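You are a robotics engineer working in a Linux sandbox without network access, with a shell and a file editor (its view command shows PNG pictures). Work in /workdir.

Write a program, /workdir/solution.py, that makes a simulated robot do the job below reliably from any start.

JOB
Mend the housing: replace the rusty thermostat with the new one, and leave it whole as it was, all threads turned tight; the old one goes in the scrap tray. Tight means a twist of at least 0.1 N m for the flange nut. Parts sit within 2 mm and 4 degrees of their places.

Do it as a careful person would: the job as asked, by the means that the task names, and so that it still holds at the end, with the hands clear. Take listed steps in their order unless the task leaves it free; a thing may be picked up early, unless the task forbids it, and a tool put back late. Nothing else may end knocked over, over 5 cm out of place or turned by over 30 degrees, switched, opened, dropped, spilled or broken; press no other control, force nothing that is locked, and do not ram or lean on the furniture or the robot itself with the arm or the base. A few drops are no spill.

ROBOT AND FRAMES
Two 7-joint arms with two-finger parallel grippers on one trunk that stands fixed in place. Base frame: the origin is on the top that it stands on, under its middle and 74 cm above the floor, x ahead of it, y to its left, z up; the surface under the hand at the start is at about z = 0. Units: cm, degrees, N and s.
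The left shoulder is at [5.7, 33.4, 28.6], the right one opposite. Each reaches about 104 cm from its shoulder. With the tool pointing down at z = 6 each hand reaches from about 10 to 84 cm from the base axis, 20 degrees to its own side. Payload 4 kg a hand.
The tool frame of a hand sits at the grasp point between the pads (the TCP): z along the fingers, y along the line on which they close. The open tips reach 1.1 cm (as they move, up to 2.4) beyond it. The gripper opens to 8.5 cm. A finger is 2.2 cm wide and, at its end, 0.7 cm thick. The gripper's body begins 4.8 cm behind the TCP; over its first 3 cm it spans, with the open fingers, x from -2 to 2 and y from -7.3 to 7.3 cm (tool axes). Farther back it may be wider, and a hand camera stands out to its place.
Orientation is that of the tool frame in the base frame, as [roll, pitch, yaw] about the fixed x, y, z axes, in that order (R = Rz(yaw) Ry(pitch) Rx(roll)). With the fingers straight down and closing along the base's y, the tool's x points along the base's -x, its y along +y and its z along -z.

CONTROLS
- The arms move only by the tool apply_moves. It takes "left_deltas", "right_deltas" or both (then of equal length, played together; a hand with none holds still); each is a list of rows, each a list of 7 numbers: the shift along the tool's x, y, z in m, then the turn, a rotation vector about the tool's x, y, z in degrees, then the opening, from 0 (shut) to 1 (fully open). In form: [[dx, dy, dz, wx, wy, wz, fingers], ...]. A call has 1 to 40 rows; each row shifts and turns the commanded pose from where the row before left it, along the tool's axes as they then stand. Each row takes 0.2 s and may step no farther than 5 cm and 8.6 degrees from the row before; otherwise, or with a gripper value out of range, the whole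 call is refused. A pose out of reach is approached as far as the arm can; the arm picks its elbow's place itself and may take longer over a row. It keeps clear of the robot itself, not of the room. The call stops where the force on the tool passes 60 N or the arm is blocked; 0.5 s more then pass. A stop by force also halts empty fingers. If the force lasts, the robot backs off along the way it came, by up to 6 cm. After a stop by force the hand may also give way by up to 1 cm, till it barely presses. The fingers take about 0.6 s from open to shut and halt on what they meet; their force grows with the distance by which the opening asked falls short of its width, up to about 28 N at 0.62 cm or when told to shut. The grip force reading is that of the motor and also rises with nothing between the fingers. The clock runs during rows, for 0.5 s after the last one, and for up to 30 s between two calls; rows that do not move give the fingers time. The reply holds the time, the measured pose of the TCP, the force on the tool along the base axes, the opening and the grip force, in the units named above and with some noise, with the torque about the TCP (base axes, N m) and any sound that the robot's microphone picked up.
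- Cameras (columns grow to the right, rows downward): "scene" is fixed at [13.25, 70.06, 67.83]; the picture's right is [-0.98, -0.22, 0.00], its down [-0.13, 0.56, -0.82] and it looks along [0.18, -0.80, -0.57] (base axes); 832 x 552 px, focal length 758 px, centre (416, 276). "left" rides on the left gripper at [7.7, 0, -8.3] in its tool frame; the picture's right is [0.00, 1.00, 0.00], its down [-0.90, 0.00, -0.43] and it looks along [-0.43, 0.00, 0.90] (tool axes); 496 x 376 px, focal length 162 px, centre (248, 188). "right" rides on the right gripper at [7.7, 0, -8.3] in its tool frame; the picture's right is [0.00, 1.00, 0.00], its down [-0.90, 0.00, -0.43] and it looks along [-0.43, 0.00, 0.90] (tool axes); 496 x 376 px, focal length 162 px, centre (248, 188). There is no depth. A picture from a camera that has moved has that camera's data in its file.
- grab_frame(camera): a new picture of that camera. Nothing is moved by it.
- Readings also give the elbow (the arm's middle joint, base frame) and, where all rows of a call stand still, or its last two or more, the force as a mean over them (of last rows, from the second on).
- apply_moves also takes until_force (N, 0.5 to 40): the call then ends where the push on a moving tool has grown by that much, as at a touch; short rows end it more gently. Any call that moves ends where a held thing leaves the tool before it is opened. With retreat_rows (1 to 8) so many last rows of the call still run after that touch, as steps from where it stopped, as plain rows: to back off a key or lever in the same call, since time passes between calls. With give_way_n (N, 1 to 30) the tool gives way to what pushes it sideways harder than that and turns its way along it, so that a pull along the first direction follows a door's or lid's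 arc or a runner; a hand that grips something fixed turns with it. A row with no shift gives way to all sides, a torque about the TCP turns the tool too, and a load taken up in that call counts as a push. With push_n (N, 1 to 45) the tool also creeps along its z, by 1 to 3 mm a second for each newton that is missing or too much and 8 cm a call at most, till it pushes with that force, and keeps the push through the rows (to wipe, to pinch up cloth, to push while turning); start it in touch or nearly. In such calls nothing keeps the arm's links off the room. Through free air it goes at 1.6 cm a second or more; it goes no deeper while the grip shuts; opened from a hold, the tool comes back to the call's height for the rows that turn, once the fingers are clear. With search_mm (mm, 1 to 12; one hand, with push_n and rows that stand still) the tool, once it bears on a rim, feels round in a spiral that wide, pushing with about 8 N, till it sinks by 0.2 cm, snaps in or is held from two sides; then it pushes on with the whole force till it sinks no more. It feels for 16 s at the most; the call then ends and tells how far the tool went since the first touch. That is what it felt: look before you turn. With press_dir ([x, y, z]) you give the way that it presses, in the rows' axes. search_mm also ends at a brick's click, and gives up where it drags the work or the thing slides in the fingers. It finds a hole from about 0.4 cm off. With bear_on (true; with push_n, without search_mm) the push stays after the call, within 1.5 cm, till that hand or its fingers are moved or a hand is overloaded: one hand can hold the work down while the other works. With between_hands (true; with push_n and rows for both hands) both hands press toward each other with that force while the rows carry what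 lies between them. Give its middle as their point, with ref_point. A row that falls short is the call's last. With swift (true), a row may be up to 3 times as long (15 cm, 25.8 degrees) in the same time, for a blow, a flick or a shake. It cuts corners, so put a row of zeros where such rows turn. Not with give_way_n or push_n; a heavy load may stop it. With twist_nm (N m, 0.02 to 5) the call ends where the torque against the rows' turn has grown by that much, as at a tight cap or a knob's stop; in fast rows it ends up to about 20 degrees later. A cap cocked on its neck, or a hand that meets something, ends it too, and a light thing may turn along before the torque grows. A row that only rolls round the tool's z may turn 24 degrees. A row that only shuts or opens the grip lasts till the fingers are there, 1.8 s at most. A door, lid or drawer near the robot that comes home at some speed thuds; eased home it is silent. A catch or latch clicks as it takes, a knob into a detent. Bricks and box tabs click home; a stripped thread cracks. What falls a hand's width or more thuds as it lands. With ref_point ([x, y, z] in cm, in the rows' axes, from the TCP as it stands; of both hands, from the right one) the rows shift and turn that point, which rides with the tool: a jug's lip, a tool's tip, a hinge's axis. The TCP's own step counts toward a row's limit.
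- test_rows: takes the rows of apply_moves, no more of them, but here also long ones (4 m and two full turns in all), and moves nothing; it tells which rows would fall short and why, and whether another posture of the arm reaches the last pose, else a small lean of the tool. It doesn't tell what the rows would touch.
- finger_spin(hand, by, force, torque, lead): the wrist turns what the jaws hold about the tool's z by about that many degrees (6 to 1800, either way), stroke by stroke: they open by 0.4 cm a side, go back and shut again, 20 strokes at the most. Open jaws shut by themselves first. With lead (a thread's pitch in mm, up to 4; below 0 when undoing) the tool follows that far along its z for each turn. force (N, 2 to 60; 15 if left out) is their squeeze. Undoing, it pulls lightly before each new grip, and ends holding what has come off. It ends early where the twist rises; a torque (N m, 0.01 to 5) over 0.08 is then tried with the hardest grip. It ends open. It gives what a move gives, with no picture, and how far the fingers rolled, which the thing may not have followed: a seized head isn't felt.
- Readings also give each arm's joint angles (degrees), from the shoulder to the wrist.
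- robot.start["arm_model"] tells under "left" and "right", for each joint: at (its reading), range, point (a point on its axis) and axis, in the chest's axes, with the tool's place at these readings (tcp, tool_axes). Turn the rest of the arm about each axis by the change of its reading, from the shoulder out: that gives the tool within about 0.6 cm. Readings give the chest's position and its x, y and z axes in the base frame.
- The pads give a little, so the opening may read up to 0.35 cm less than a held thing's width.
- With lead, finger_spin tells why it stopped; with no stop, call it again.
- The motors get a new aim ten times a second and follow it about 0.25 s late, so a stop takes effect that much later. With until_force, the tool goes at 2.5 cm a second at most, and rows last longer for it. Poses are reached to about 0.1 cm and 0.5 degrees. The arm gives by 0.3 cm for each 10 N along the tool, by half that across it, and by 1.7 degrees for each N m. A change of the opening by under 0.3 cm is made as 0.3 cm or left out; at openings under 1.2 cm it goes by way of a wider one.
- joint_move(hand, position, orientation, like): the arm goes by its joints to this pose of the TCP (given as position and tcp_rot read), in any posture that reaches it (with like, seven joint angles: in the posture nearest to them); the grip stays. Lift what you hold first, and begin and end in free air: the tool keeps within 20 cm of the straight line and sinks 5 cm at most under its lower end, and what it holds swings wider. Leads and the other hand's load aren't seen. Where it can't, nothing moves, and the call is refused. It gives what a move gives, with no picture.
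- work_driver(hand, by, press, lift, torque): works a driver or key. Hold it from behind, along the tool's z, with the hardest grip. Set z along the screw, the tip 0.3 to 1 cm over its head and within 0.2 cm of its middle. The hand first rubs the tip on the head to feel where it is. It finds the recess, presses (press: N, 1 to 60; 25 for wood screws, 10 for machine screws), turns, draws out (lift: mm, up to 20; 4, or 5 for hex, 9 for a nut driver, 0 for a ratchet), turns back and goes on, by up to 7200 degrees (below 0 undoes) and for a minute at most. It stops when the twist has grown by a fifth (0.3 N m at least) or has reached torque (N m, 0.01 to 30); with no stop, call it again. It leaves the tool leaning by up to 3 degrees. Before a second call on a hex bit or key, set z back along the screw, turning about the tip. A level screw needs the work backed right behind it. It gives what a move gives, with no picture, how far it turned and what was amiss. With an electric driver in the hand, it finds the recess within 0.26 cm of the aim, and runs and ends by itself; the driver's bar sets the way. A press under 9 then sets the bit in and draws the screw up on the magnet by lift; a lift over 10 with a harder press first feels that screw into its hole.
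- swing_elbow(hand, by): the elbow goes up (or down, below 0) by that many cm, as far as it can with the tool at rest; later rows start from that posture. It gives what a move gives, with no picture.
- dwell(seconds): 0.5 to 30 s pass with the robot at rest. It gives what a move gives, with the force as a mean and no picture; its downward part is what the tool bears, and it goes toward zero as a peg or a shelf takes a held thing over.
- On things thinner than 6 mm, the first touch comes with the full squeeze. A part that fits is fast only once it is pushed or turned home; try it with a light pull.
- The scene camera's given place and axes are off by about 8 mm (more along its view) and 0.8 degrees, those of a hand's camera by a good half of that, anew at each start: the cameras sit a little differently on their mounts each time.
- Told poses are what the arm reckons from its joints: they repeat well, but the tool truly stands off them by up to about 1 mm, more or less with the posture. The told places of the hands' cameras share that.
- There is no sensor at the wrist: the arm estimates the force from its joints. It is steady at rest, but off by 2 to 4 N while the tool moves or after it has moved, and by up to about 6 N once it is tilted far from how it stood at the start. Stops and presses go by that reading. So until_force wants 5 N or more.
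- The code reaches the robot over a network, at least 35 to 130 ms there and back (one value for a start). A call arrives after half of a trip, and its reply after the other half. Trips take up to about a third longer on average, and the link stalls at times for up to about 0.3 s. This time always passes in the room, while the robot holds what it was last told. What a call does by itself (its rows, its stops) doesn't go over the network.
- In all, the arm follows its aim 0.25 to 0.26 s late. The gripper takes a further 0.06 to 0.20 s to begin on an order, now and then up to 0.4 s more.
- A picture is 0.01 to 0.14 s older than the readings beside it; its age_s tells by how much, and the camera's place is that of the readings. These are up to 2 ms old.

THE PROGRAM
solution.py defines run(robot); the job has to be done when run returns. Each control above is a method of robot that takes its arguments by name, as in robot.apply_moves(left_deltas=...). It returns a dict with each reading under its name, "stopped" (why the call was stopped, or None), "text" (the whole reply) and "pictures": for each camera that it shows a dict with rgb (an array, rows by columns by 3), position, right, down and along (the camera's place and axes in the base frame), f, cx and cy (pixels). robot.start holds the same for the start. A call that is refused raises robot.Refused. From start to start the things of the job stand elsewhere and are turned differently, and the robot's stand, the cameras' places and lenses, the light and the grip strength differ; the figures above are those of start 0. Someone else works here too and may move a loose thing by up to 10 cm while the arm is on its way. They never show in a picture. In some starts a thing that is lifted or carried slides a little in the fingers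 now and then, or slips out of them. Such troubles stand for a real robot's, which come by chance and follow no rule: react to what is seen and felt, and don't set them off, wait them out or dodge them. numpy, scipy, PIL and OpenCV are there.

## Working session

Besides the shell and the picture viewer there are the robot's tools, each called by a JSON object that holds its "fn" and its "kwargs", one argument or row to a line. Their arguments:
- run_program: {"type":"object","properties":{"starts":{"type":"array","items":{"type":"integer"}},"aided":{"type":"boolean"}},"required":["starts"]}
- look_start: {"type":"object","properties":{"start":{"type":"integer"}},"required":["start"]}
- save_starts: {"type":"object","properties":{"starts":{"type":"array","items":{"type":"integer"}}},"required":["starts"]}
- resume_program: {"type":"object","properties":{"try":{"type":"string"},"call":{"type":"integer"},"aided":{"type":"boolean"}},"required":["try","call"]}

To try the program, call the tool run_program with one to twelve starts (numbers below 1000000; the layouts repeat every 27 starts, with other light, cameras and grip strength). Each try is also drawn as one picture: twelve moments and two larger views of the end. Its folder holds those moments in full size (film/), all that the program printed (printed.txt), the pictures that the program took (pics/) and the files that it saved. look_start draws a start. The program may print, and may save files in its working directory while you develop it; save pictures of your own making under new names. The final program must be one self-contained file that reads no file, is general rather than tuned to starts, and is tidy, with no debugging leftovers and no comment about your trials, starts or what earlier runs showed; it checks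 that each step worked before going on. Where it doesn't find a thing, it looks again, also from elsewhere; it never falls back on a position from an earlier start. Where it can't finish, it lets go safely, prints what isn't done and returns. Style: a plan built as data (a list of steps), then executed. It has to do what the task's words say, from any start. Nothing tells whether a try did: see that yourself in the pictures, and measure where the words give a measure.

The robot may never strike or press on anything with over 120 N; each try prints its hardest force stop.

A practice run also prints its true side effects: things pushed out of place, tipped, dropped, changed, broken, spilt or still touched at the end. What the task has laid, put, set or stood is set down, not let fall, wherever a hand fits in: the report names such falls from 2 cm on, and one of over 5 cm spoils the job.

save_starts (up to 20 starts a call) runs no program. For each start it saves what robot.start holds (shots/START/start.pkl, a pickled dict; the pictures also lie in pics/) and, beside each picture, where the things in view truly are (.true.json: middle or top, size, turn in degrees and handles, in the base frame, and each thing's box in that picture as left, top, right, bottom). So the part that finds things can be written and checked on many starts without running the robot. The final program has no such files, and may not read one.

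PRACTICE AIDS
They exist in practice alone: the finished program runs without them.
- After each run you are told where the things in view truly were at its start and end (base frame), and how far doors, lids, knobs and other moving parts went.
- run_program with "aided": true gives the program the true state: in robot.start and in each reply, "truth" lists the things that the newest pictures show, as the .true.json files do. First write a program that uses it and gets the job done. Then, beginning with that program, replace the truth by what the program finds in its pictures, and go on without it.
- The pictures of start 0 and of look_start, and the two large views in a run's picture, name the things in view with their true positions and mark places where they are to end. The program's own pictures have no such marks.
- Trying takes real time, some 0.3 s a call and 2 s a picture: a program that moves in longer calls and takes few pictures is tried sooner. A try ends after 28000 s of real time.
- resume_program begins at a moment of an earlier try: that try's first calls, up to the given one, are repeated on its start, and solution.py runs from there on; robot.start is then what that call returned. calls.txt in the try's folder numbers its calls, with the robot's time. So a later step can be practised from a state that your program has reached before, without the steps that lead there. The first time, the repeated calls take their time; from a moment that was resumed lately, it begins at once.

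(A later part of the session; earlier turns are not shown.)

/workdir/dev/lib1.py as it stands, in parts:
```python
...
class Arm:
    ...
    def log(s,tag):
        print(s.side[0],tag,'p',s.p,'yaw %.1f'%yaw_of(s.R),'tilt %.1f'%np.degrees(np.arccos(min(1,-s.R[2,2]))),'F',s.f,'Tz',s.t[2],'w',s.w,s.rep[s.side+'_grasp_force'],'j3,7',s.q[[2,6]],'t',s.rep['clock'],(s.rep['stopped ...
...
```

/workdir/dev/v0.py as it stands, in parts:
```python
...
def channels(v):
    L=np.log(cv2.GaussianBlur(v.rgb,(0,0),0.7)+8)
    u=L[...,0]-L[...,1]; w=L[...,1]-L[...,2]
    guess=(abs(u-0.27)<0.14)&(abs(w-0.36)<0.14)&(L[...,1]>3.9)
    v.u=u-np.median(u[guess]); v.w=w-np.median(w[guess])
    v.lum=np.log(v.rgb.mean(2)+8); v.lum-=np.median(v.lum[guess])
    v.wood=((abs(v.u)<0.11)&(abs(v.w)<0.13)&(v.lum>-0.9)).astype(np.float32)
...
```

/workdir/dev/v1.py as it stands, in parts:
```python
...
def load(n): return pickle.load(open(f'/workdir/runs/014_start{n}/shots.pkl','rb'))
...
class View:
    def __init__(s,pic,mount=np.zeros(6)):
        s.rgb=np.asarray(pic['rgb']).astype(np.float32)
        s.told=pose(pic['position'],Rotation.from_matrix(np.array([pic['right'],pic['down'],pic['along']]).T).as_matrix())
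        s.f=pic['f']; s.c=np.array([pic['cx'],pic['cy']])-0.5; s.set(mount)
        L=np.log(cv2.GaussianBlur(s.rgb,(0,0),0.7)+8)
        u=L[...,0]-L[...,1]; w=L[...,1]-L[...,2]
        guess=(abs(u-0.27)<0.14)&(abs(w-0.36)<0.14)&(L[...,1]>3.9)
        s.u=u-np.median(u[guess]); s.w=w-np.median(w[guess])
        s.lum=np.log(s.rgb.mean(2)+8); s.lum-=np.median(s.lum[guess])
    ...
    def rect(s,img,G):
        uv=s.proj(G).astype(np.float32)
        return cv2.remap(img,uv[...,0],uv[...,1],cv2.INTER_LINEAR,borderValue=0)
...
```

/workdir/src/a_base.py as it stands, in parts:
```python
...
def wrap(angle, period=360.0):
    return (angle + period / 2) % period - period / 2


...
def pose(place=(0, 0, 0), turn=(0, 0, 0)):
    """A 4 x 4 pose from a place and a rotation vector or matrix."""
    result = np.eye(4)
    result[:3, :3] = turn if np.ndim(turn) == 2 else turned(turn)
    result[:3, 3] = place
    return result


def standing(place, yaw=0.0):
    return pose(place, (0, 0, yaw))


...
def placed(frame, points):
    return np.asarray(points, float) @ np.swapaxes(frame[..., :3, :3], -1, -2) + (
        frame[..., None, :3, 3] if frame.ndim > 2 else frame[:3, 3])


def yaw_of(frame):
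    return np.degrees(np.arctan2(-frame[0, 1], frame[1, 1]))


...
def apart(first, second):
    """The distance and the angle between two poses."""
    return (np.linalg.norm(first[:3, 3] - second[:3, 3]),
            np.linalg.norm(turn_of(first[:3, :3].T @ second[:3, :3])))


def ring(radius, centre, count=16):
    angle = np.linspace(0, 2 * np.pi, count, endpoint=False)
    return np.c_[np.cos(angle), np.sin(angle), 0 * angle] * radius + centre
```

View /workdir/dev/s1.png

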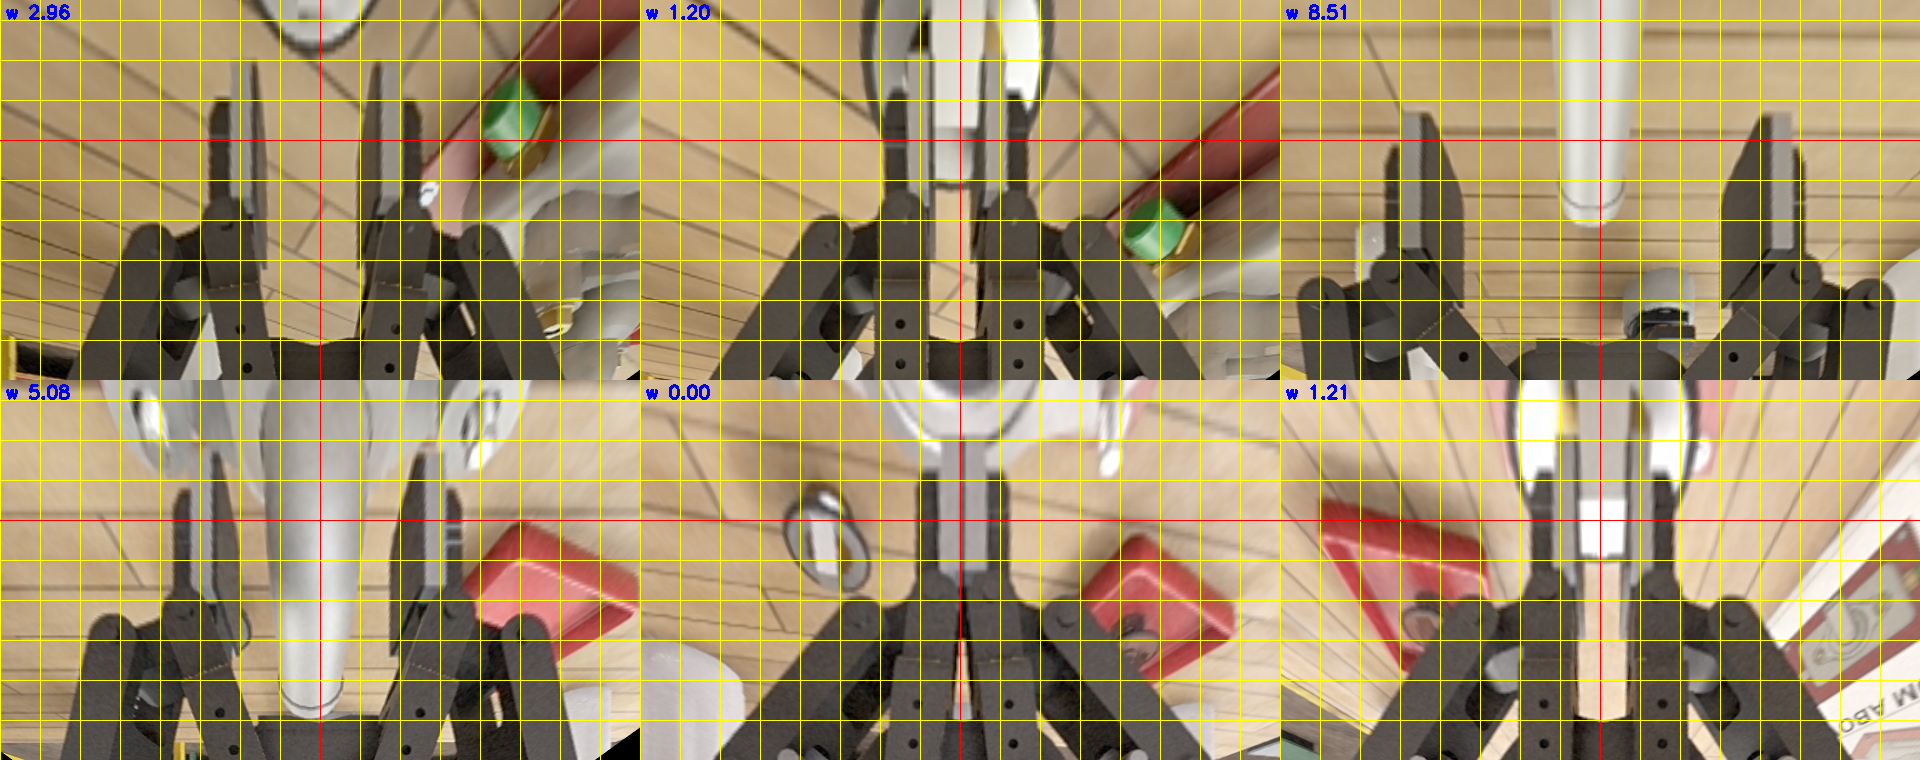

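```bash
cd /workdir && cat > dev/geo.py <<'E'
exec(open('/workdir/dev/v1.py').read())
M=pickle.load(open('/workdir/dev/out/mounts2.pkl','rb'))
S0=pickle.load(open('/workdir/dev/out/s0.pkl','rb'))
def tile(v,F,a,b,half,px=440,label='',gamma=0.8,lines=True):
    t=np.linspace(-half,half,px); A,B=np.meshgrid(t,-t)
    P=placed(F,(A[...,None]*np.array(a,float)+B[...,None]*np.array(b,float)).reshape(-1,3)).reshape(px,px,3)
    im=np.ascontiguousarray((255*np.clip(v.rect(v.rgb,P)[...,::-1]/255,0,1)**gamma).astype(np.uint8))
    if lines:
      for i in np.arange(-int(half),int(half)+1):
        for j in np.arange(-int(half),int(half)+1):
            cv2.circle(im,(int(round((i+half)/2/half*(px-1))),int(round((half-j)/2/half*(px-1)))),2,(255,255,0) if i or j else (0,0,255),-1)
    cv2.putText(im,label,(5,18),0,0.55,(0,255,255),2); return im
def sheet(t,cols,f):
    while len(t)%cols: t.append(0*t[0])
    cv2.imwrite(f,np.vstack([np.hstack(t[i:i+cols]) for i in range(0,len(t),cols)]))
def truth(s,name): return [t for t in s['truth'] if t['name']==name and 'centre' in t]
E
python3 - <<'E'
exec(open('/workdir/dev/geo.py').read())
T=[]
for n in (1,2,7,13):
    for s in load(n):
        if s['tag'] in ('new above','new held'):
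            t=truth(s,'new thermostat')[0]; v=View(s['pic'],M[n,s['cam']])
            T.append(tile(v,standing((*t['centre'][:2],2.8),t['yaw']),(0,1,0),(-1,0,0),3.6,label=f"{n} {s['tag']}"))
for s in S0:
    if s['tag'] in ('old','old held') and s['cam']!='scene' and len(T)<12:
        v=View(s['pic'],M[0,s['cam']]); T.append(tile(v,standing((36,6,7.5),-90),(0,1,0),(-1,0,0),3.6,label=f"{s['tag']} {s['p']}"))
sheet(T,4,'/workdir/dev/s1.png')
# side views from the scene camera
T=[]
for n in range(27):
    st=pickle.load(open(f'/workdir/shots/{n}/start.pkl','rb')); import json
    th=json.load(open(f'/workdir/shots/{n}/pics/000_scene.true.json'))['things']
    v=View(st['pictures']['scene']); 
    for t in th:
        if t['name'] in ('new thermostat',) and n in (0,10,15,16):
            d=v.T[:3,3]-t['centre']; a=np.cross([0,0,1],d); a/=np.linalg.norm(a); b=np.cross(d/np.linalg.norm(d),a)
            T.append(tile(v,pose(t['centre']),a,b,4.5,label=f"{n} elev {np.degrees(np.arcsin(d[2]/np.linalg.norm(d))):.0f}"))
        if t['name'] in ('water outlet',) and n in (0,10,15,16):
            d=v.T[:3,3]-t['centre']; a=np.cross([0,0,1],d); a/=np.linalg.norm(a); b=np.cross(d/np.linalg.norm(d),a)
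            T.append(tile(v,pose(t['centre']),a,b,9,label=f"{n} elev {np.degrees(np.arcsin(d[2]/np.linalg.norm(d))):.0f}"))
sheet(T,4,'/workdir/dev/s2.png')
E
```

```text
(no output)
```

View /workdir/dev/s1.png

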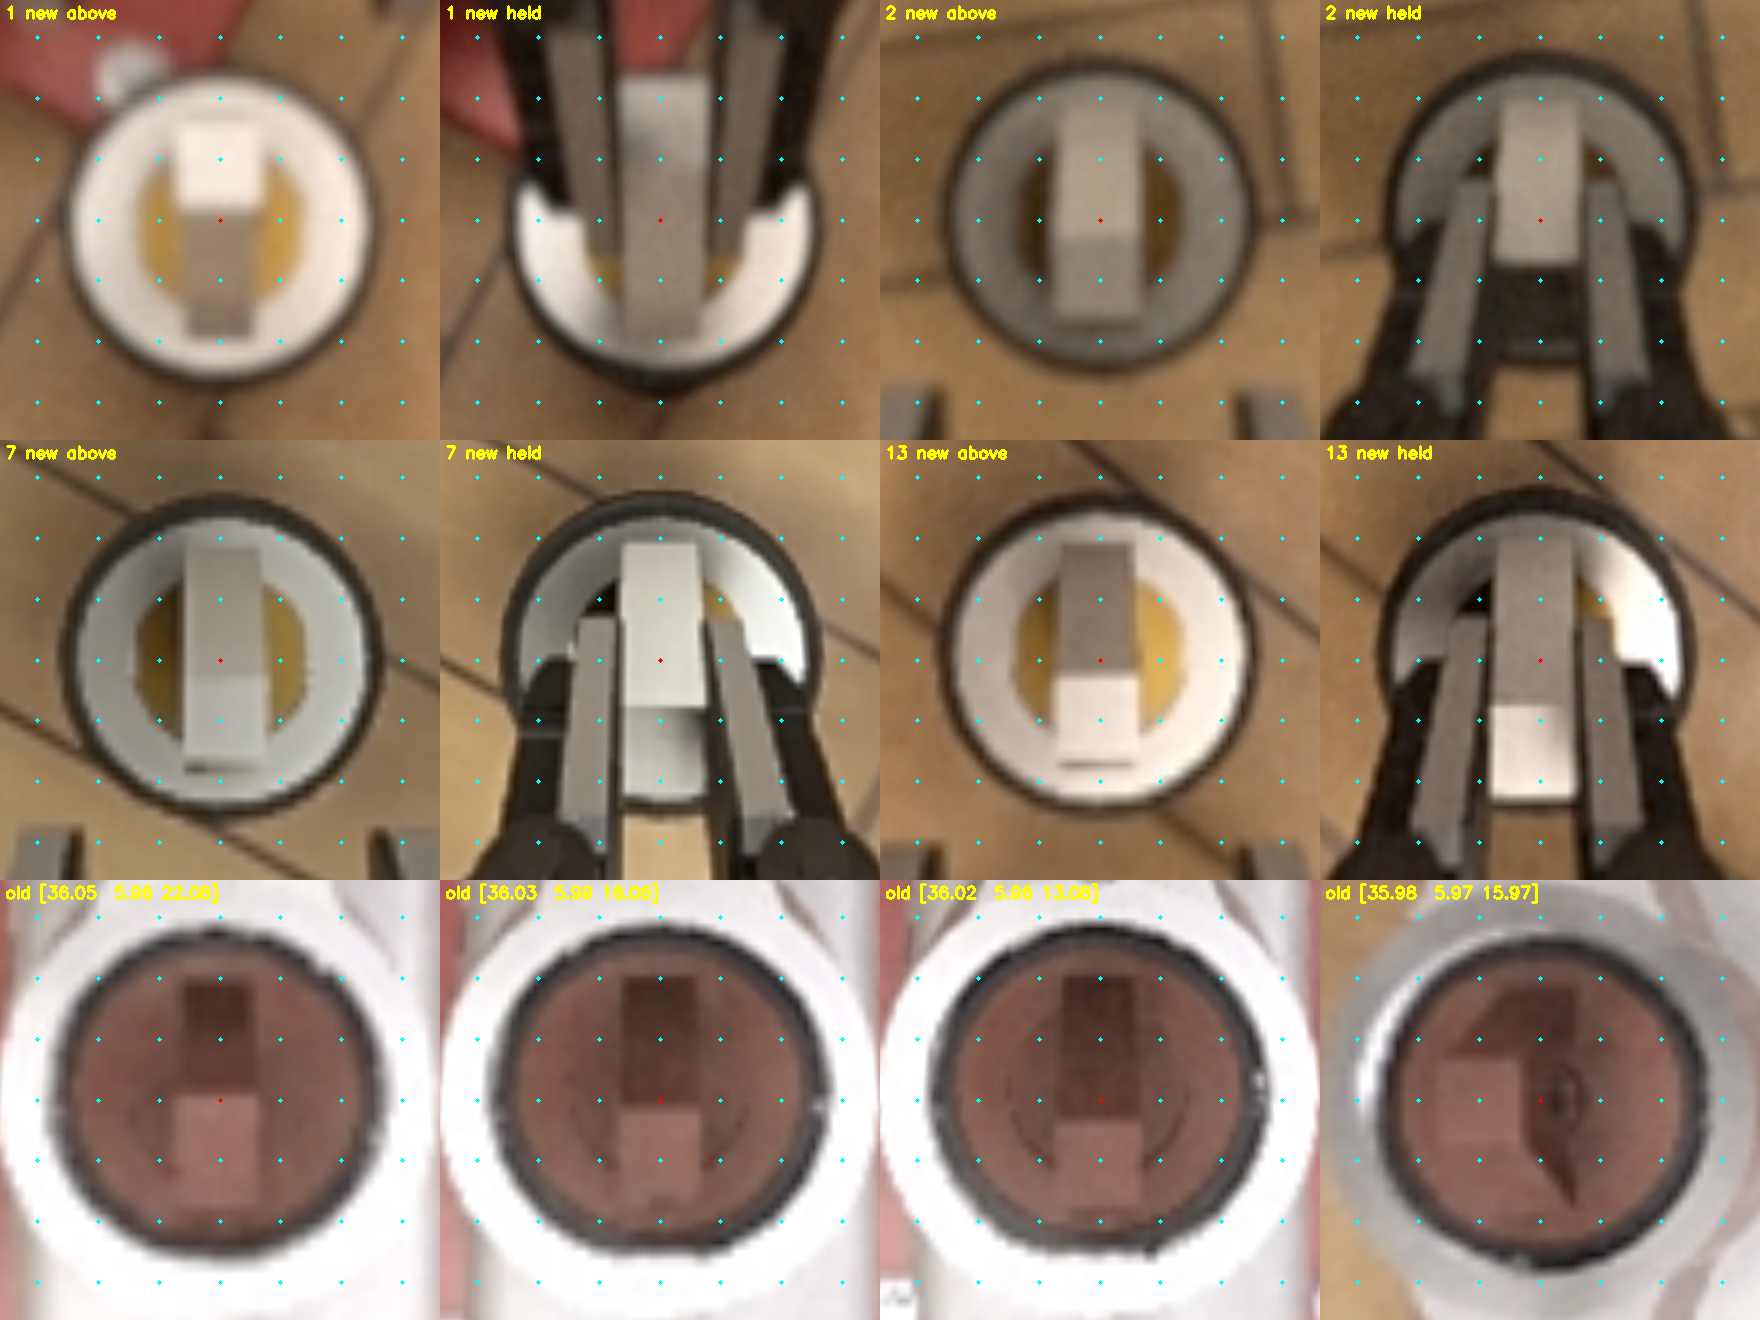

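View /workdir/dev/s2.png

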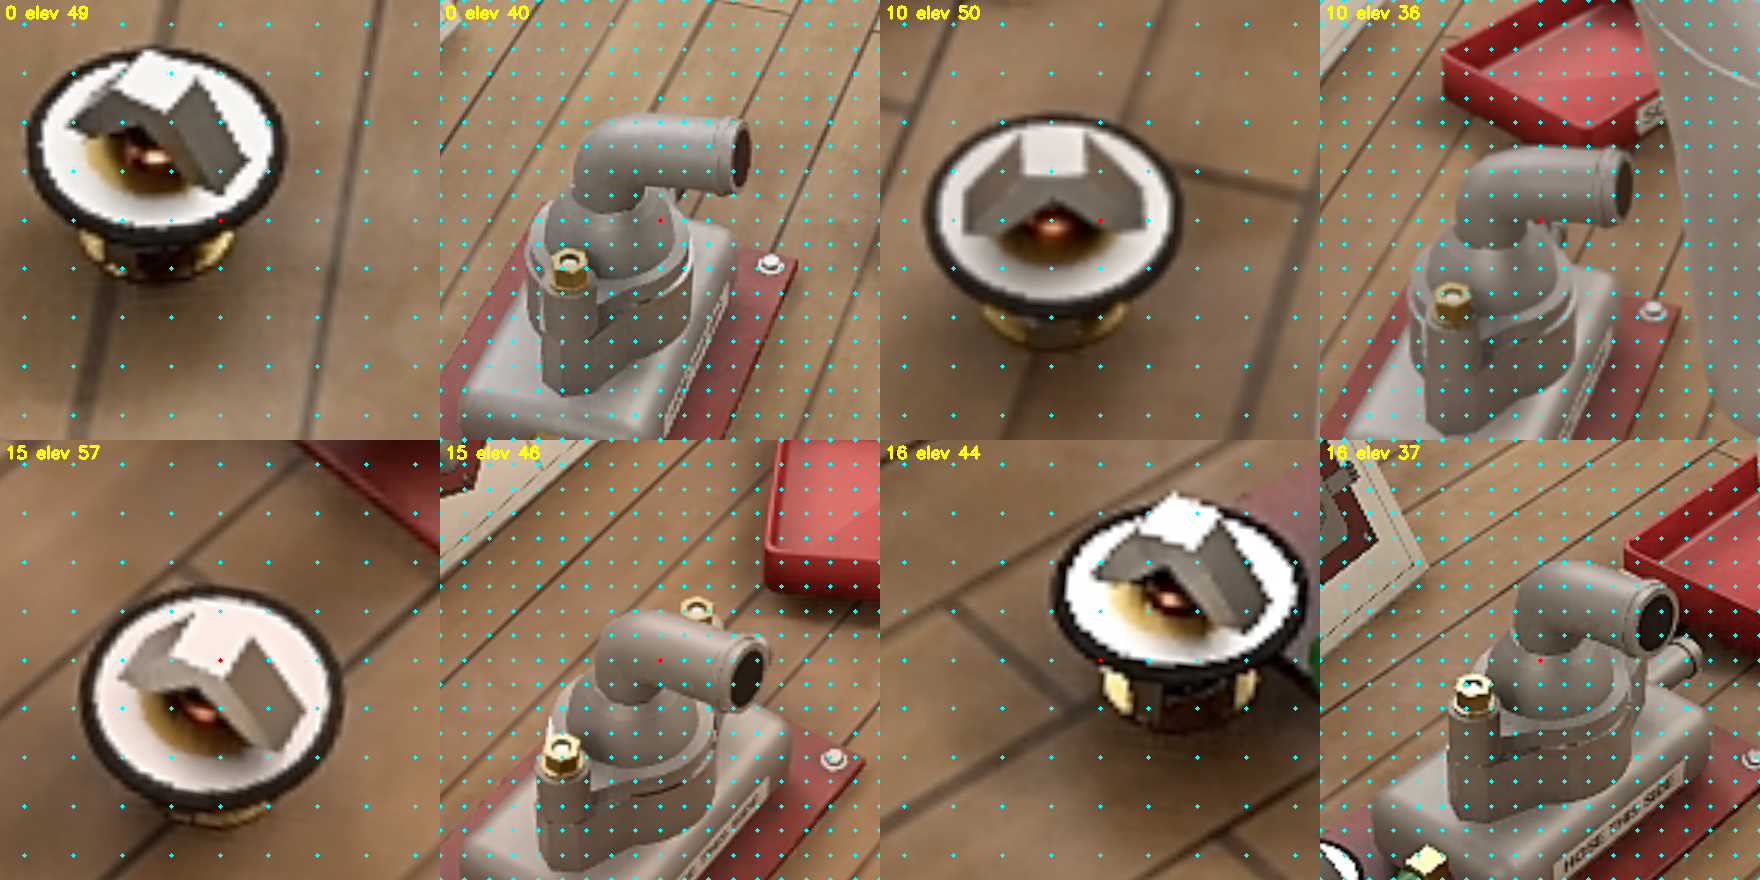

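```bash
cd /workdir && cat > src/b_vision.py <<'E'


# ---------------------------------------------------------------- pictures

class View:
    """A picture of a hand camera, in channels that are zero on the bare wooden top."""

    def __init__(self, picture, tool, width, mount):
        axes = np.array([picture["right"], picture["down"], picture["along"]]).T
        self.told = pose(picture["position"], Rotation.from_matrix(axes).as_matrix())
        self.focal = picture["f"]
        self.centre = np.array([picture["cx"], picture["cy"]]) - 0.5
        self.tool, self.width = tool, width
        rgb = np.asarray(picture["rgb"], np.float32)
        logs = np.log(cv2.GaussianBlur(rgb, (0, 0), 0.7) + 8)
        red, yellow = logs[..., 0] - logs[..., 1], logs[..., 1] - logs[..., 2]
        light = np.log(rgb.mean(axis=2) + 8)
        wood = (abs(red - 0.27) < 0.14) & (abs(yellow - 0.36) < 0.14) & (light > 3.9)
        if not wood.any():
            wood[:] = True
        red, yellow, light = (c - np.median(c[wood]) for c in (red, yellow, light))
        foreign = np.clip(np.hypot(red, yellow) / 0.14 - 0.5, 0, 1)
        self.channels = {"red": red, "yellow": yellow, "light": light, "foreign": foreign}
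        self.remount(mount)
        self.channels["seen"] = self.outside_fingers(light.shape)

    def remount(self, mount):
        self.camera = self.told @ pose(mount[:3], mount[3:])

    def pixels(self, points):
        local = (points - self.camera[:3, 3]) @ self.camera[:3, :3]
        return local[..., :2] / np.maximum(local[..., 2:], 0.5) * self.focal + self.centre

    def outside_fingers(self, shape):
        pad, tip = self.width / 2, fingertip(self.width) - 0.2
        outline = [(0, -4.8), (0.73 * pad - 0.1, -4.2), (0.73 * pad - 0.1, 0.75 * tip - 2), (pad - 0.15, tip),
                   (pad + 0.8, tip), (pad + 0.8, tip - 0.8), (pad + 1.4, tip - 0.9), (pad + 1.45, tip - 3.6),
                   (pad + 3.3, tip - 4.1), (6.2 + 0.3 * pad, -6), (9, -8.2), (0, -8.2)]
        seen = np.ones(shape, np.float32)
        for side in (1, -1):
            corners = self.pixels(placed(self.tool, [(1.1, side * y, z) for y, z in outline]))
            cv2.fillPoly(seen, [np.round(corners).astype(np.int32)], 0)
        return seen

    def sample(self, points, *names):
        """The named channels at an array (rows, columns, 3) of points."""
        at = self.pixels(points).astype(np.float32)
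        return [cv2.remap(self.channels[name], at, None, cv2.INTER_LINEAR) for name in names]


@dataclass
class Edge:
    """A line on a part across which a channel falls by about `step` along the normals."""
    channel: str
    step: float
    points: np.ndarray
    normals: np.ndarray
    reach: float = 0.15
    weight: float = 1.0
    signed: bool = True


def round_edge(channel, step, radius, centre, count=24, **options):
    return Edge(channel, step, ring(radius, centre, count), ring(1, 0, count), **options)


def straight_edge(channel, step, start, end, normal, count=6, **options):
    points = np.linspace(start, end, 2 * count + 1)[1::2]
    return Edge(channel, step, points, np.tile(np.array(normal, float), (count, 1)), **options)


def outline(channel, step, low, high, z, **options):
    (x0, y0), (x1, y1) = low, high
    return [straight_edge(channel, step, (*start, z), (*end, z), normal, **options) for start, end, normal in (
        ((x0, y0), (x0, y1), (-1, 0, 0)), ((x1, y0), (x1, y1), (1, 0, 0)),
        ((x0, y0), (x1, y0), (0, -1, 0)), ((x0, y1), (x1, y1), (0, 1, 0)))]


def agreement(edges, views, poses, slack=0.0):
    """How well the edges show in the views, from -1 to 1, for each pose of an array."""
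    total, weights = np.zeros(len(poses)), np.full(len(poses), 1e-6)
    for edge in edges:
        across = edge.normals * np.clip(slack, min(0.15, edge.reach), edge.reach)
        points = placed(poses, np.r_[edge.points - across, edge.points + across])
        for view in views:
            (inner, outer), (seen_in, seen_out) = (
                np.hsplit(values, 2) for values in view.sample(points, edge.channel, "seen"))
            seen = seen_in * seen_out
            shown = (np.tanh((inner - outer) / edge.step) * seen).mean(axis=1)
            total += edge.weight * (shown if edge.signed else abs(shown))
            weights += edge.weight * (0.85 * seen.mean(axis=1) + 0.15)
    return total / weights


def varied(frame, changes):
    """The pose with each change: a shift, and a turn about its own place, both in base axes."""
    poses = np.tile(frame, (len(changes), 1, 1))
    poses[:, :3, 3] += changes[:, :3]
    poses[:, :3, :3] = Rotation.from_rotvec(changes[:, 3:], degrees=True).as_matrix() @ frame[:3, :3]
    return poses


def climb(score, frame, spread, rounds=12):
    """The best pose near `frame` and its score, by drawing poses from an ever narrower cloud."""
    random = np.random.default_rng(0)
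    spread = np.array(spread, float)
    mean, cover = np.zeros(6), np.eye(6)
    for _ in range(rounds):
        draws = random.multivariate_normal(mean, cover, 160, method="eigh")
        slack = 1.5 * spread[0] * np.sqrt(cover[0, 0])
        best = draws[np.argsort(-score(varied(frame, draws * spread), slack))[:16]]
        mean, cover = best.mean(axis=0), 0.25 * cover + 0.75 * np.cov(best.T)
    found = varied(frame, (mean * spread)[None])
    return found[0], score(found, 0.0)[0]


def fit(edges, views, frame, spread):
    return climb(lambda poses, slack: agreement(edges, views, poses, slack), frame, spread)


def search(edges, views, places, yaws, spacing, count=4):
    """The best few upright poses among the given places and yaws, each fitted, the best first."""
    poses = np.tile([standing((0, 0, 0), yaw) for yaw in yaws], (len(places), 1, 1))
    poses[:, :3, 3] = np.repeat(places, len(yaws), axis=0)
    scores = np.concatenate([agreement(edges, views, poses[at:at + 8000], spacing)
                             for at in range(0, len(poses), 8000)])
    spread = (spacing / 2, spacing / 2, 0, 0, 0, (yaws[1] - yaws[0]) / 2 if len(yaws) > 1 else 0)
    found = []
    for _ in range(count):
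        best = poses[scores.argmax()]
        found.append(fit(edges, views, best, spread))
        scores[np.linalg.norm(poses[:, :3, 3] - best[:3, 3], axis=1) < 3 * spacing] = -1
    return sorted(found, key=lambda item: -item[1])


def lattice(low, high, spacing, z=0.0):
    x, y = np.meshgrid(*(np.arange(a, b + spacing / 2, spacing) for a, b in zip(low, high)), indexing="ij")
    return np.dstack([x, y, np.full(x.shape, z)])


def around(place, reach, spacing):
    return lattice(place[:2] - reach, place[:2] + reach, spacing, place[2]).reshape(-1, 3)


def fingertip(width):
    """How far the fingertips reach beyond the TCP at this opening."""
    return 2.45 - 1.4 * (max(width, 0) / 8.5) ** 2.3
E
cat > dev/t1.py <<'E'
for f in ('a_base','b_vision'): exec(open(f'/workdir/src/{f}.py').read())
import pickle,time
np.set_printoptions(precision=2,suppress=True,linewidth=200)
M=pickle.load(open('/workdir/dev/out/mounts2.pkl','rb'))
S0=pickle.load(open('/workdir/dev/out/s0.pkl','rb'))
def load(n): return pickle.load(open(f'/workdir/runs/014_start{n}/shots.pkl','rb')) if n else S0
STARTS=[1,2,3,6,7,9,10,13,16,18,21,26]
def truth(S,name): return [t for s in S for t in s['truth'] or [] if t['name']==name and 'centre' in t]
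def view(s,n,cal=True): return View(s['pic'],pose(s['p'],s['R']),s['w'],M[n,s['cam']] if cal else np.zeros(6))
E
cat > dev/t1a.py <<'E'
exec(open('/workdir/dev/t1.py').read())
HOUSING=outline("red",0.3,(-6,-10),(7,10),0.4,reach=1.0)+[round_edge("red",-0.3,1.4,(0,11,2.5),8,reach=1.2,weight=0.5)]+outline("red",-0.4,(-3.6,-7.2),(4.6,7.2),3.5,reach=1.0,weight=0.5)
TRAY=outline("red",0.4,(-7,-5.5),(7,5.5),2.5,reach=1.2)+[Edge("red",0.3,ring(6,(0,0,1),12),ring(1,0,12)*25,reach=0.2,weight=2)]
RIM=[round_edge("light",0.6,2.37,(0,0,2.8),32),round_edge("light",-0.6,2.68,(0,0,2.7),32,weight=0.5)]
DISC=[round_edge("foreign",0.7,2.7,(0,0,2.7),16,reach=0.7)]
places=lattice((5,-45),(58,55),1.0).reshape(-1,3)
for n in STARTS:
    S=load(n); h=np.mean([t['centre'] for t in truth(S[5:6],'flange nut')],0)
    V=[view(s,n,False) for s in S[3:5]]
    t=time.time(); r=search(HOUSING,V,lattice((15,-25),(50,35),1.5).reshape(-1,3),np.arange(0,360,15),1.5); t1=time.time()-t
    out=f"{n} H {r[0][0][:2,3]-h[:2]} {yaw_of(r[0][0]):.1f} {np.array([x[1] for x in r])} {t1:.1f}s"
    V=[view(s,n) for s in S[3:] if s['tag'] in('over','cal')]; V=[V[i] for i in (0,1,2,5,13,16)]
    tt=truth(S,'scrap tray')[0]
    t=time.time(); r=search(TRAY,V,lattice((5,-45),(58,55),2).reshape(-1,3),np.arange(0,180,20),2); t1=time.time()-t
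    out+=f" | T {r[0][0][:2,3]-tt['centre'][:2]} {wrap(yaw_of(r[0][0])-tt['yaw'],180):.1f} {[(round(float(x[1]),2),int(apart(x[0],r[0][0])[0])) for x in r]} {t1:.1f}s"
    tt=truth(S,'new thermostat')[0]
    t=time.time(); r=search(RIM+DISC,V,lattice((5,-45),(58,55),0.7).reshape(-1,3),[0],0.7); t1=time.time()-t
    out+=f" | N {r[0][0][:2,3]-tt['centre'][:2]} {[(round(float(x[1]),2),int(apart(x[0],r[0][0])[0])) for x in r]} {t1:.1f}s"
    print(out)
E
python3 dev/t1a.py
```

```text
1 H [-17.03 -14.89] -150.5 [0.22 0.14 0.14 0.07] 0.3s | T [0.29 0.45] 0.6 [(0.54, 0), (0.44, 1), (0.29, 6), (0.22, 27)] 0.3s | N [ 0.04 -0.03] [(0.37, 0), (0.09, 22), (0.09, 22), (0.07, 34)] 0.5s
2 H [ -7.57 -26.69] -111.4 [0.17 0.16 0.09 0.06] 0.3s | T [0.28 0.55] 4.3 [(0.38, 0), (0.32, 7), (0.27, 8), (0.26, 5)] 0.4s | N [ 0.18 -0.  ] [(0.38, 0), (0.09, 45), (0.09, 35), (0.08, 28)] 0.6s
3 H [-15.46 -26.04] -147.4 [0.15 0.14 0.1  0.09] 0.3s | T [0.05 0.37] -0.2 [(0.55, 0), (0.31, 7), (0.29, 5), (0.21, 33)] 0.4s | N [ 0.19 -0.01] [(0.35, 0), (0.1, 36), (0.08, 49), (0.07, 35)] 0.6s
6 H [-10.92 -16.79] 16.4 [0.19 0.18 0.17 0.07] 0.3s | T [0.29 0.41] 0.3 [(0.58, 0), (0.51, 0), (0.34, 4), (0.33, 5)] 0.4s | N [ 0.1 -0. ] [(0.53, 0), (0.11, 26), (0.08, 24), (0.07, 33)] 0.5s
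7 H [  3.95 -21.67] -37.8 [0.2  0.17 0.17 0.05] 0.3s | T [-0.1   0.25] -0.5 [(0.59, 0), (0.28, 7), (0.23, 6), (0.18, 25)] 0.4s | N [ 0.08 -0.06] [(0.63, 0), (0.11, 35), (0.1, 27), (0.1, 20)] 0.6s
9 H [-20.27 -16.07] -159.4 [0.22 0.2  0.14 0.13] 0.3s | T [0.78 0.5 ] 2.2 [(0.5, 0), (0.38, 1), (0.22, 7), (0.2, 6)] 0.4s | N [0.15 0.01] [(0.31, 0), (0.11, 31), (0.08, 32), (0.08, 39)] 0.6s
10 H [ -0.29 -25.08] -114.9 [0.2  0.18 0.17 0.15] 0.3s | T [-0.12  0.37] -1.8 [(0.45, 0), (0.32, 6), (0.29, 5), (0.18, 29)] 0.4s | N [ 0.02 -0.02] [(0.49, 0), (0.11, 41), (0.08, 32), (0.07, 28)] 0.6s
13 H [ 0.07 -1.56] -0.6 [0.2  0.18 0.15 0.13] 0.3s | T [0.46 0.27] 0.4 [(0.6, 0), (0.58, 0), (0.41, 1), (0.4, 2)] 0.4s | N [0.13 0.01] [(0.33, 0), (0.1, 46), (0.08, 32), (0.07, 47)] 0.5s
16 H [ 0.66 -0.52] -179.6 [0.23 0.19 0.15 0.15] 0.3s | T [0.2  0.17] -0.4 [(0.48, 0), (0.34, 5), (0.26, 7), (0.19, 26)] 0.4s | N [-0.07 -0.04] [(0.59, 0), (0.12, 29), (0.11, 29), (0.09, 24)] 0.5s
18 H [-0.29  0.01] 1.4 [0.18 0.12 0.11 0.08] 0.3s | T [-0.19  0.23] -4.6 [(0.58, 0), (0.39, 2), (0.35, 1), (0.3, 5)] 0.4s | N [0.05 0.06] [(0.51, 0), (0.1, 33), (0.09, 31), (0.07, 24)] 0.5s
21 H [0.81 0.56] -179.2 [0.22 0.16 0.13 0.13] 0.3s | T [0.31 0.36] -0.4 [(0.62, 0), (0.38, 5), (0.36, 2), (0.33, 3)] 0.4s | N [0.17 0.09] [(0.63, 0), (0.11, 23), (0.1, 29), (0.09, 33)] 0.6s
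26 H [0.83 0.52] 179.7 [0.21 0.21 0.2  0.1 ] 0.3s | T [0.34 0.15] 0.2 [(0.51, 0), (0.32, 6), (0.27, 7), (0.2, 25)] 0.3s | N [0.11 0.01] [(0.41, 0), (0.12, 25), (0.11, 18), (0.1, 19)] 0.5s
```

```bash
cd /workdir && python3 - <<'E'
s=open('src/b_vision.py').read()
s=s.replace('''        foreign = np.clip(np.hypot(red, yellow) / 0.14 - 0.5, 0, 1)
        self.channels = {"red": red, "yellow": yellow, "light": light, "foreign": foreign}
''','''        foreign = ramp(np.hypot(red, yellow), 0.07, 0.2)
        self.channels = {
            "redness": red, "yellowness": yellow, "light": light,
            "foreign": foreign, "wood": 1 - foreign,
            "red": ramp(red - yellow, 0.15, 0.4) * ramp(red, 0.0, 0.1),
            "green": ramp(-red, 0.35, 0.6),
            "grey": ramp(np.hypot(red + 0.18, yellow + 0.24), 0.24, 0.1),
            "brass": ramp(yellow - red, 0.08, 0.22) * ramp(red, -0.4, -0.3)}
''')
s=s.replace('''class View:
''','''def ramp(values, zero, one):
    return np.clip((values - zero) / (one - zero), 0, 1)


class View:
''',1)
s=s.replace('''    signed: bool = True

''','''    signed: bool = True

    def shown(self, views, poses, slack):
        across = self.normals * np.clip(slack, min(0.15, self.reach), self.reach)
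        points = placed(poses, np.r_[self.points - across, self.points + across])
        total, share = 0.0, 0.0
        for view in views:
            (inner, outer), (seen_in, seen_out) = (
                np.hsplit(values, 2) for values in view.sample(points, self.channel, "seen"))
            seen = seen_in * seen_out
            fall = (np.tanh((inner - outer) / self.step) * seen).mean(axis=1)
            total += fall if self.signed else abs(fall)
            share += 0.85 * seen.mean(axis=1) + 0.15
        return total / share


@dataclass
class Patch:
    """Points of a part that show one colour in all views, or, if they can be hidden, in some."""
    channel: str
    points: np.ndarray
    weight: float = 1.0
    hideable: bool = False

    def shown(self, views, poses, slack):
        points = placed(poses, self.points)
        values, seen = np.swapaxes([view.sample(points, self.channel, "seen") for view in views], 0, 1)
        if self.hideable:
            return (values * seen).max(axis=0).mean(axis=1)
        return ((values * seen).sum(axis=0) / (0.9 * seen + 0.1).sum(axis=0)).mean(axis=1)

''',1)
a=s.index('def agreement'); b=s.index('def varied')
s=s[:a]+'''def agreement(looks, views, poses, slack=0.0):
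    """How well these edges and patches show in the views, up to 1, for each pose of an array."""
    total = sum(look.weight * look.shown(views, poses, slack) for look in looks)
    return total / sum(look.weight for look in looks)


'''+s[b:]
s=s.replace('def fit(edges','def fit(looks').replace('agreement(edges','agreement(looks').replace('def search(edges','def search(looks').replace('fit(edges','fit(looks')
a=s.index('def outline'); b=s.index('def agreement')
s=s[:a]+'''def border(low, high, z, count=5):
    """Points along the sides of a level rectangle."""
    corners = [(low[0], low[1], z), (high[0], low[1], z), (high[0], high[1], z), (low[0], high[1], z)]
    return np.concatenate([np.linspace(corners[i - 1], corners[i], count, endpoint=False) for i in range(4)])


'''+s[b:]
open('src/b_vision.py','w').write(s)
E
cat > dev/t1a.py <<'E'
exec(open('/workdir/dev/t1.py').read())
HOUSING=[Patch("red",border((-5.4,-9.4),(6.4,9.4),0.4),hideable=True),Patch("wood",border((-7,-11),(8,11),0),0.5,hideable=True),
 Patch("grey",np.r_[border((-3,-6.5),(4,6.5),3,4),np.linspace((0,0,8),(0,0,14),3),np.linspace((-1,0,14),(-5,0,14),4)]),Patch("green",ring(0.3,(0,10.6,2.3),4),0.5,hideable=True)]
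TRAY=[Patch("red",np.r_[border((-6.3,-4.8),(6.3,4.8),1.5),border((-3,-2),(3,2),0.5,3)]),Patch("wood",border((-7.8,-6.3),(7.8,6.3),1.5),0.5,hideable=True)]
RIM=[round_edge("light",0.6,2.37,(0,0,2.8),32),round_edge("light",-0.6,2.68,(0,0,2.7),32,weight=0.5)]
DISC=[round_edge("foreign",0.7,2.7,(0,0,2.7),16,reach=0.7)]
for n in STARTS:
    S=load(n); h=np.mean([t['centre'] for t in truth(S[5:6],'flange nut')],0)
    V=[view(s,n,False) for s in S[3:5]]
    t=time.time(); r=search(HOUSING,V,lattice((15,-25),(50,35),1.5).reshape(-1,3),np.arange(0,360,15),1.5); t1=time.time()-t
    out=f"{n} H {r[0][0][:2,3]-h[:2]} {yaw_of(r[0][0]):.1f} {[(round(float(x[1]),2),int(apart(x[0],r[0][0])[0]),int(apart(x[0],r[0][0])[1])) for x in r]} {t1:.1f}s"
    V=[view(s,n) for s in S[3:] if s['tag'] in('over','cal')]; V=[V[i] for i in (0,1,2,5,13,16)]
    tt=truth(S,'scrap tray')[0]
    t=time.time(); r=search(TRAY,V,lattice((5,-45),(58,55),2).reshape(-1,3),np.arange(0,180,20),2); t1=time.time()-t
    out+=f" | T {r[0][0][:2,3]-tt['centre'][:2]} {wrap(yaw_of(r[0][0])-tt['yaw'],180):.1f} {[(round(float(x[1]),2),int(apart(x[0],r[0][0])[0])) for x in r]} {t1:.1f}s"
    print(out)
E
python3 dev/t1a.py
```

```text
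1 H [-0.94  0.19] -3.7 [(0.89, 0, 0), (0.67, 2, 13), (0.61, 1, 179), (0.54, 4, 179)] 0.2s | T [-1.16 -0.55] 0.6 [(0.92, 0), (0.88, 1), (0.84, 2), (0.77, 2)] 0.2s
2 H [ 0.13 -0.55] 5.3 [(0.79, 0, 0), (0.7, 1, 7), (0.56, 2, 179), (0.54, 4, 25)] 0.1s | T [ 0.01 -0.06] -0.0 [(0.92, 0), (0.87, 1), (0.8, 2), (0.79, 1)] 0.2s
3 H [ 0.46 -0.55] 1.8 [(0.91, 0, 0), (0.7, 0, 178), (0.49, 6, 177), (0.46, 4, 96)] 0.1s | T [0.38 0.32] -0.4 [(0.92, 0), (0.89, 1), (0.88, 2), (0.86, 2)] 0.2s
6 H [0.35 0.06] 1.7 [(0.94, 0, 0), (0.65, 2, 14), (0.62, 1, 178), (0.62, 1, 178)] 0.1s | T [-1.02 -0.13] -2.0 [(0.86, 0), (0.81, 0), (0.78, 1), (0.78, 2)] 0.2s
7 H [ 0.1  -0.23] 0.6 [(0.91, 0, 0), (0.61, 2, 15), (0.61, 3, 15), (0.5, 6, 0)] 0.2s | T [ 0.   -0.33] 0.9 [(0.99, 0), (0.99, 0), (0.85, 1), (0.79, 1)] 0.2s
9 H [-0.18 -0.11] -0.2 [(0.94, 0, 0), (0.84, 0, 0), (0.61, 3, 14), (0.53, 3, 92)] 0.1s | T [ 0.29 -0.01] 3.0 [(0.9, 0), (0.89, 1), (0.87, 2), (0.74, 3)] 0.2s
10 H [-0.37  0.  ] -0.9 [(0.89, 0, 0), (0.74, 2, 11), (0.71, 0, 179), (0.46, 5, 90)] 0.2s | T [0.03 0.02] -0.3 [(0.99, 0), (0.81, 2), (0.8, 1), (0.8, 2)] 0.2s
13 H [0.   0.07] 0.9 [(0.94, 0, 0), (0.94, 0, 0), (0.53, 1, 8), (0.51, 5, 89)] 0.1s | T [-0.28  0.19] -1.4 [(0.9, 0), (0.81, 1), (0.8, 2), (0.79, 1)] 0.2s
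16 H [-0.28 -0.27] 1.4 [(0.93, 0, 0), (0.64, 1, 1), (0.57, 3, 21), (0.52, 5, 1)] 0.1s | T [-0.35 -0.  ] 0.1 [(0.97, 0), (0.93, 0), (0.89, 1), (0.8, 2)] 0.2s
18 H [-0.36 -0.05] 0.5 [(0.92, 0, 0), (0.64, 2, 16), (0.62, 2, 179), (0.53, 4, 97)] 0.2s | T [-1.68  0.43] -0.4 [(0.84, 0), (0.73, 1), (0.69, 3), (0.69, 3)] 0.2s
21 H [-0.22  0.38] 1.6 [(0.92, 0, 0), (0.84, 0, 3), (0.65, 2, 15), (0.6, 4, 26)] 0.1s | T [-0.4   0.13] -1.4 [(0.95, 0), (0.95, 0), (0.82, 2), (0.79, 1)] 0.2s
26 H [-0.04 -0.76] 0.1 [(0.93, 0, 0), (0.54, 16, 97), (0.53, 14, 81), (0.5, 3, 88)] 0.1s | T [-0.    0.07] -0.6 [(0.98, 0), (0.98, 0), (0.82, 2), (0.81, 2)] 0.2s
```

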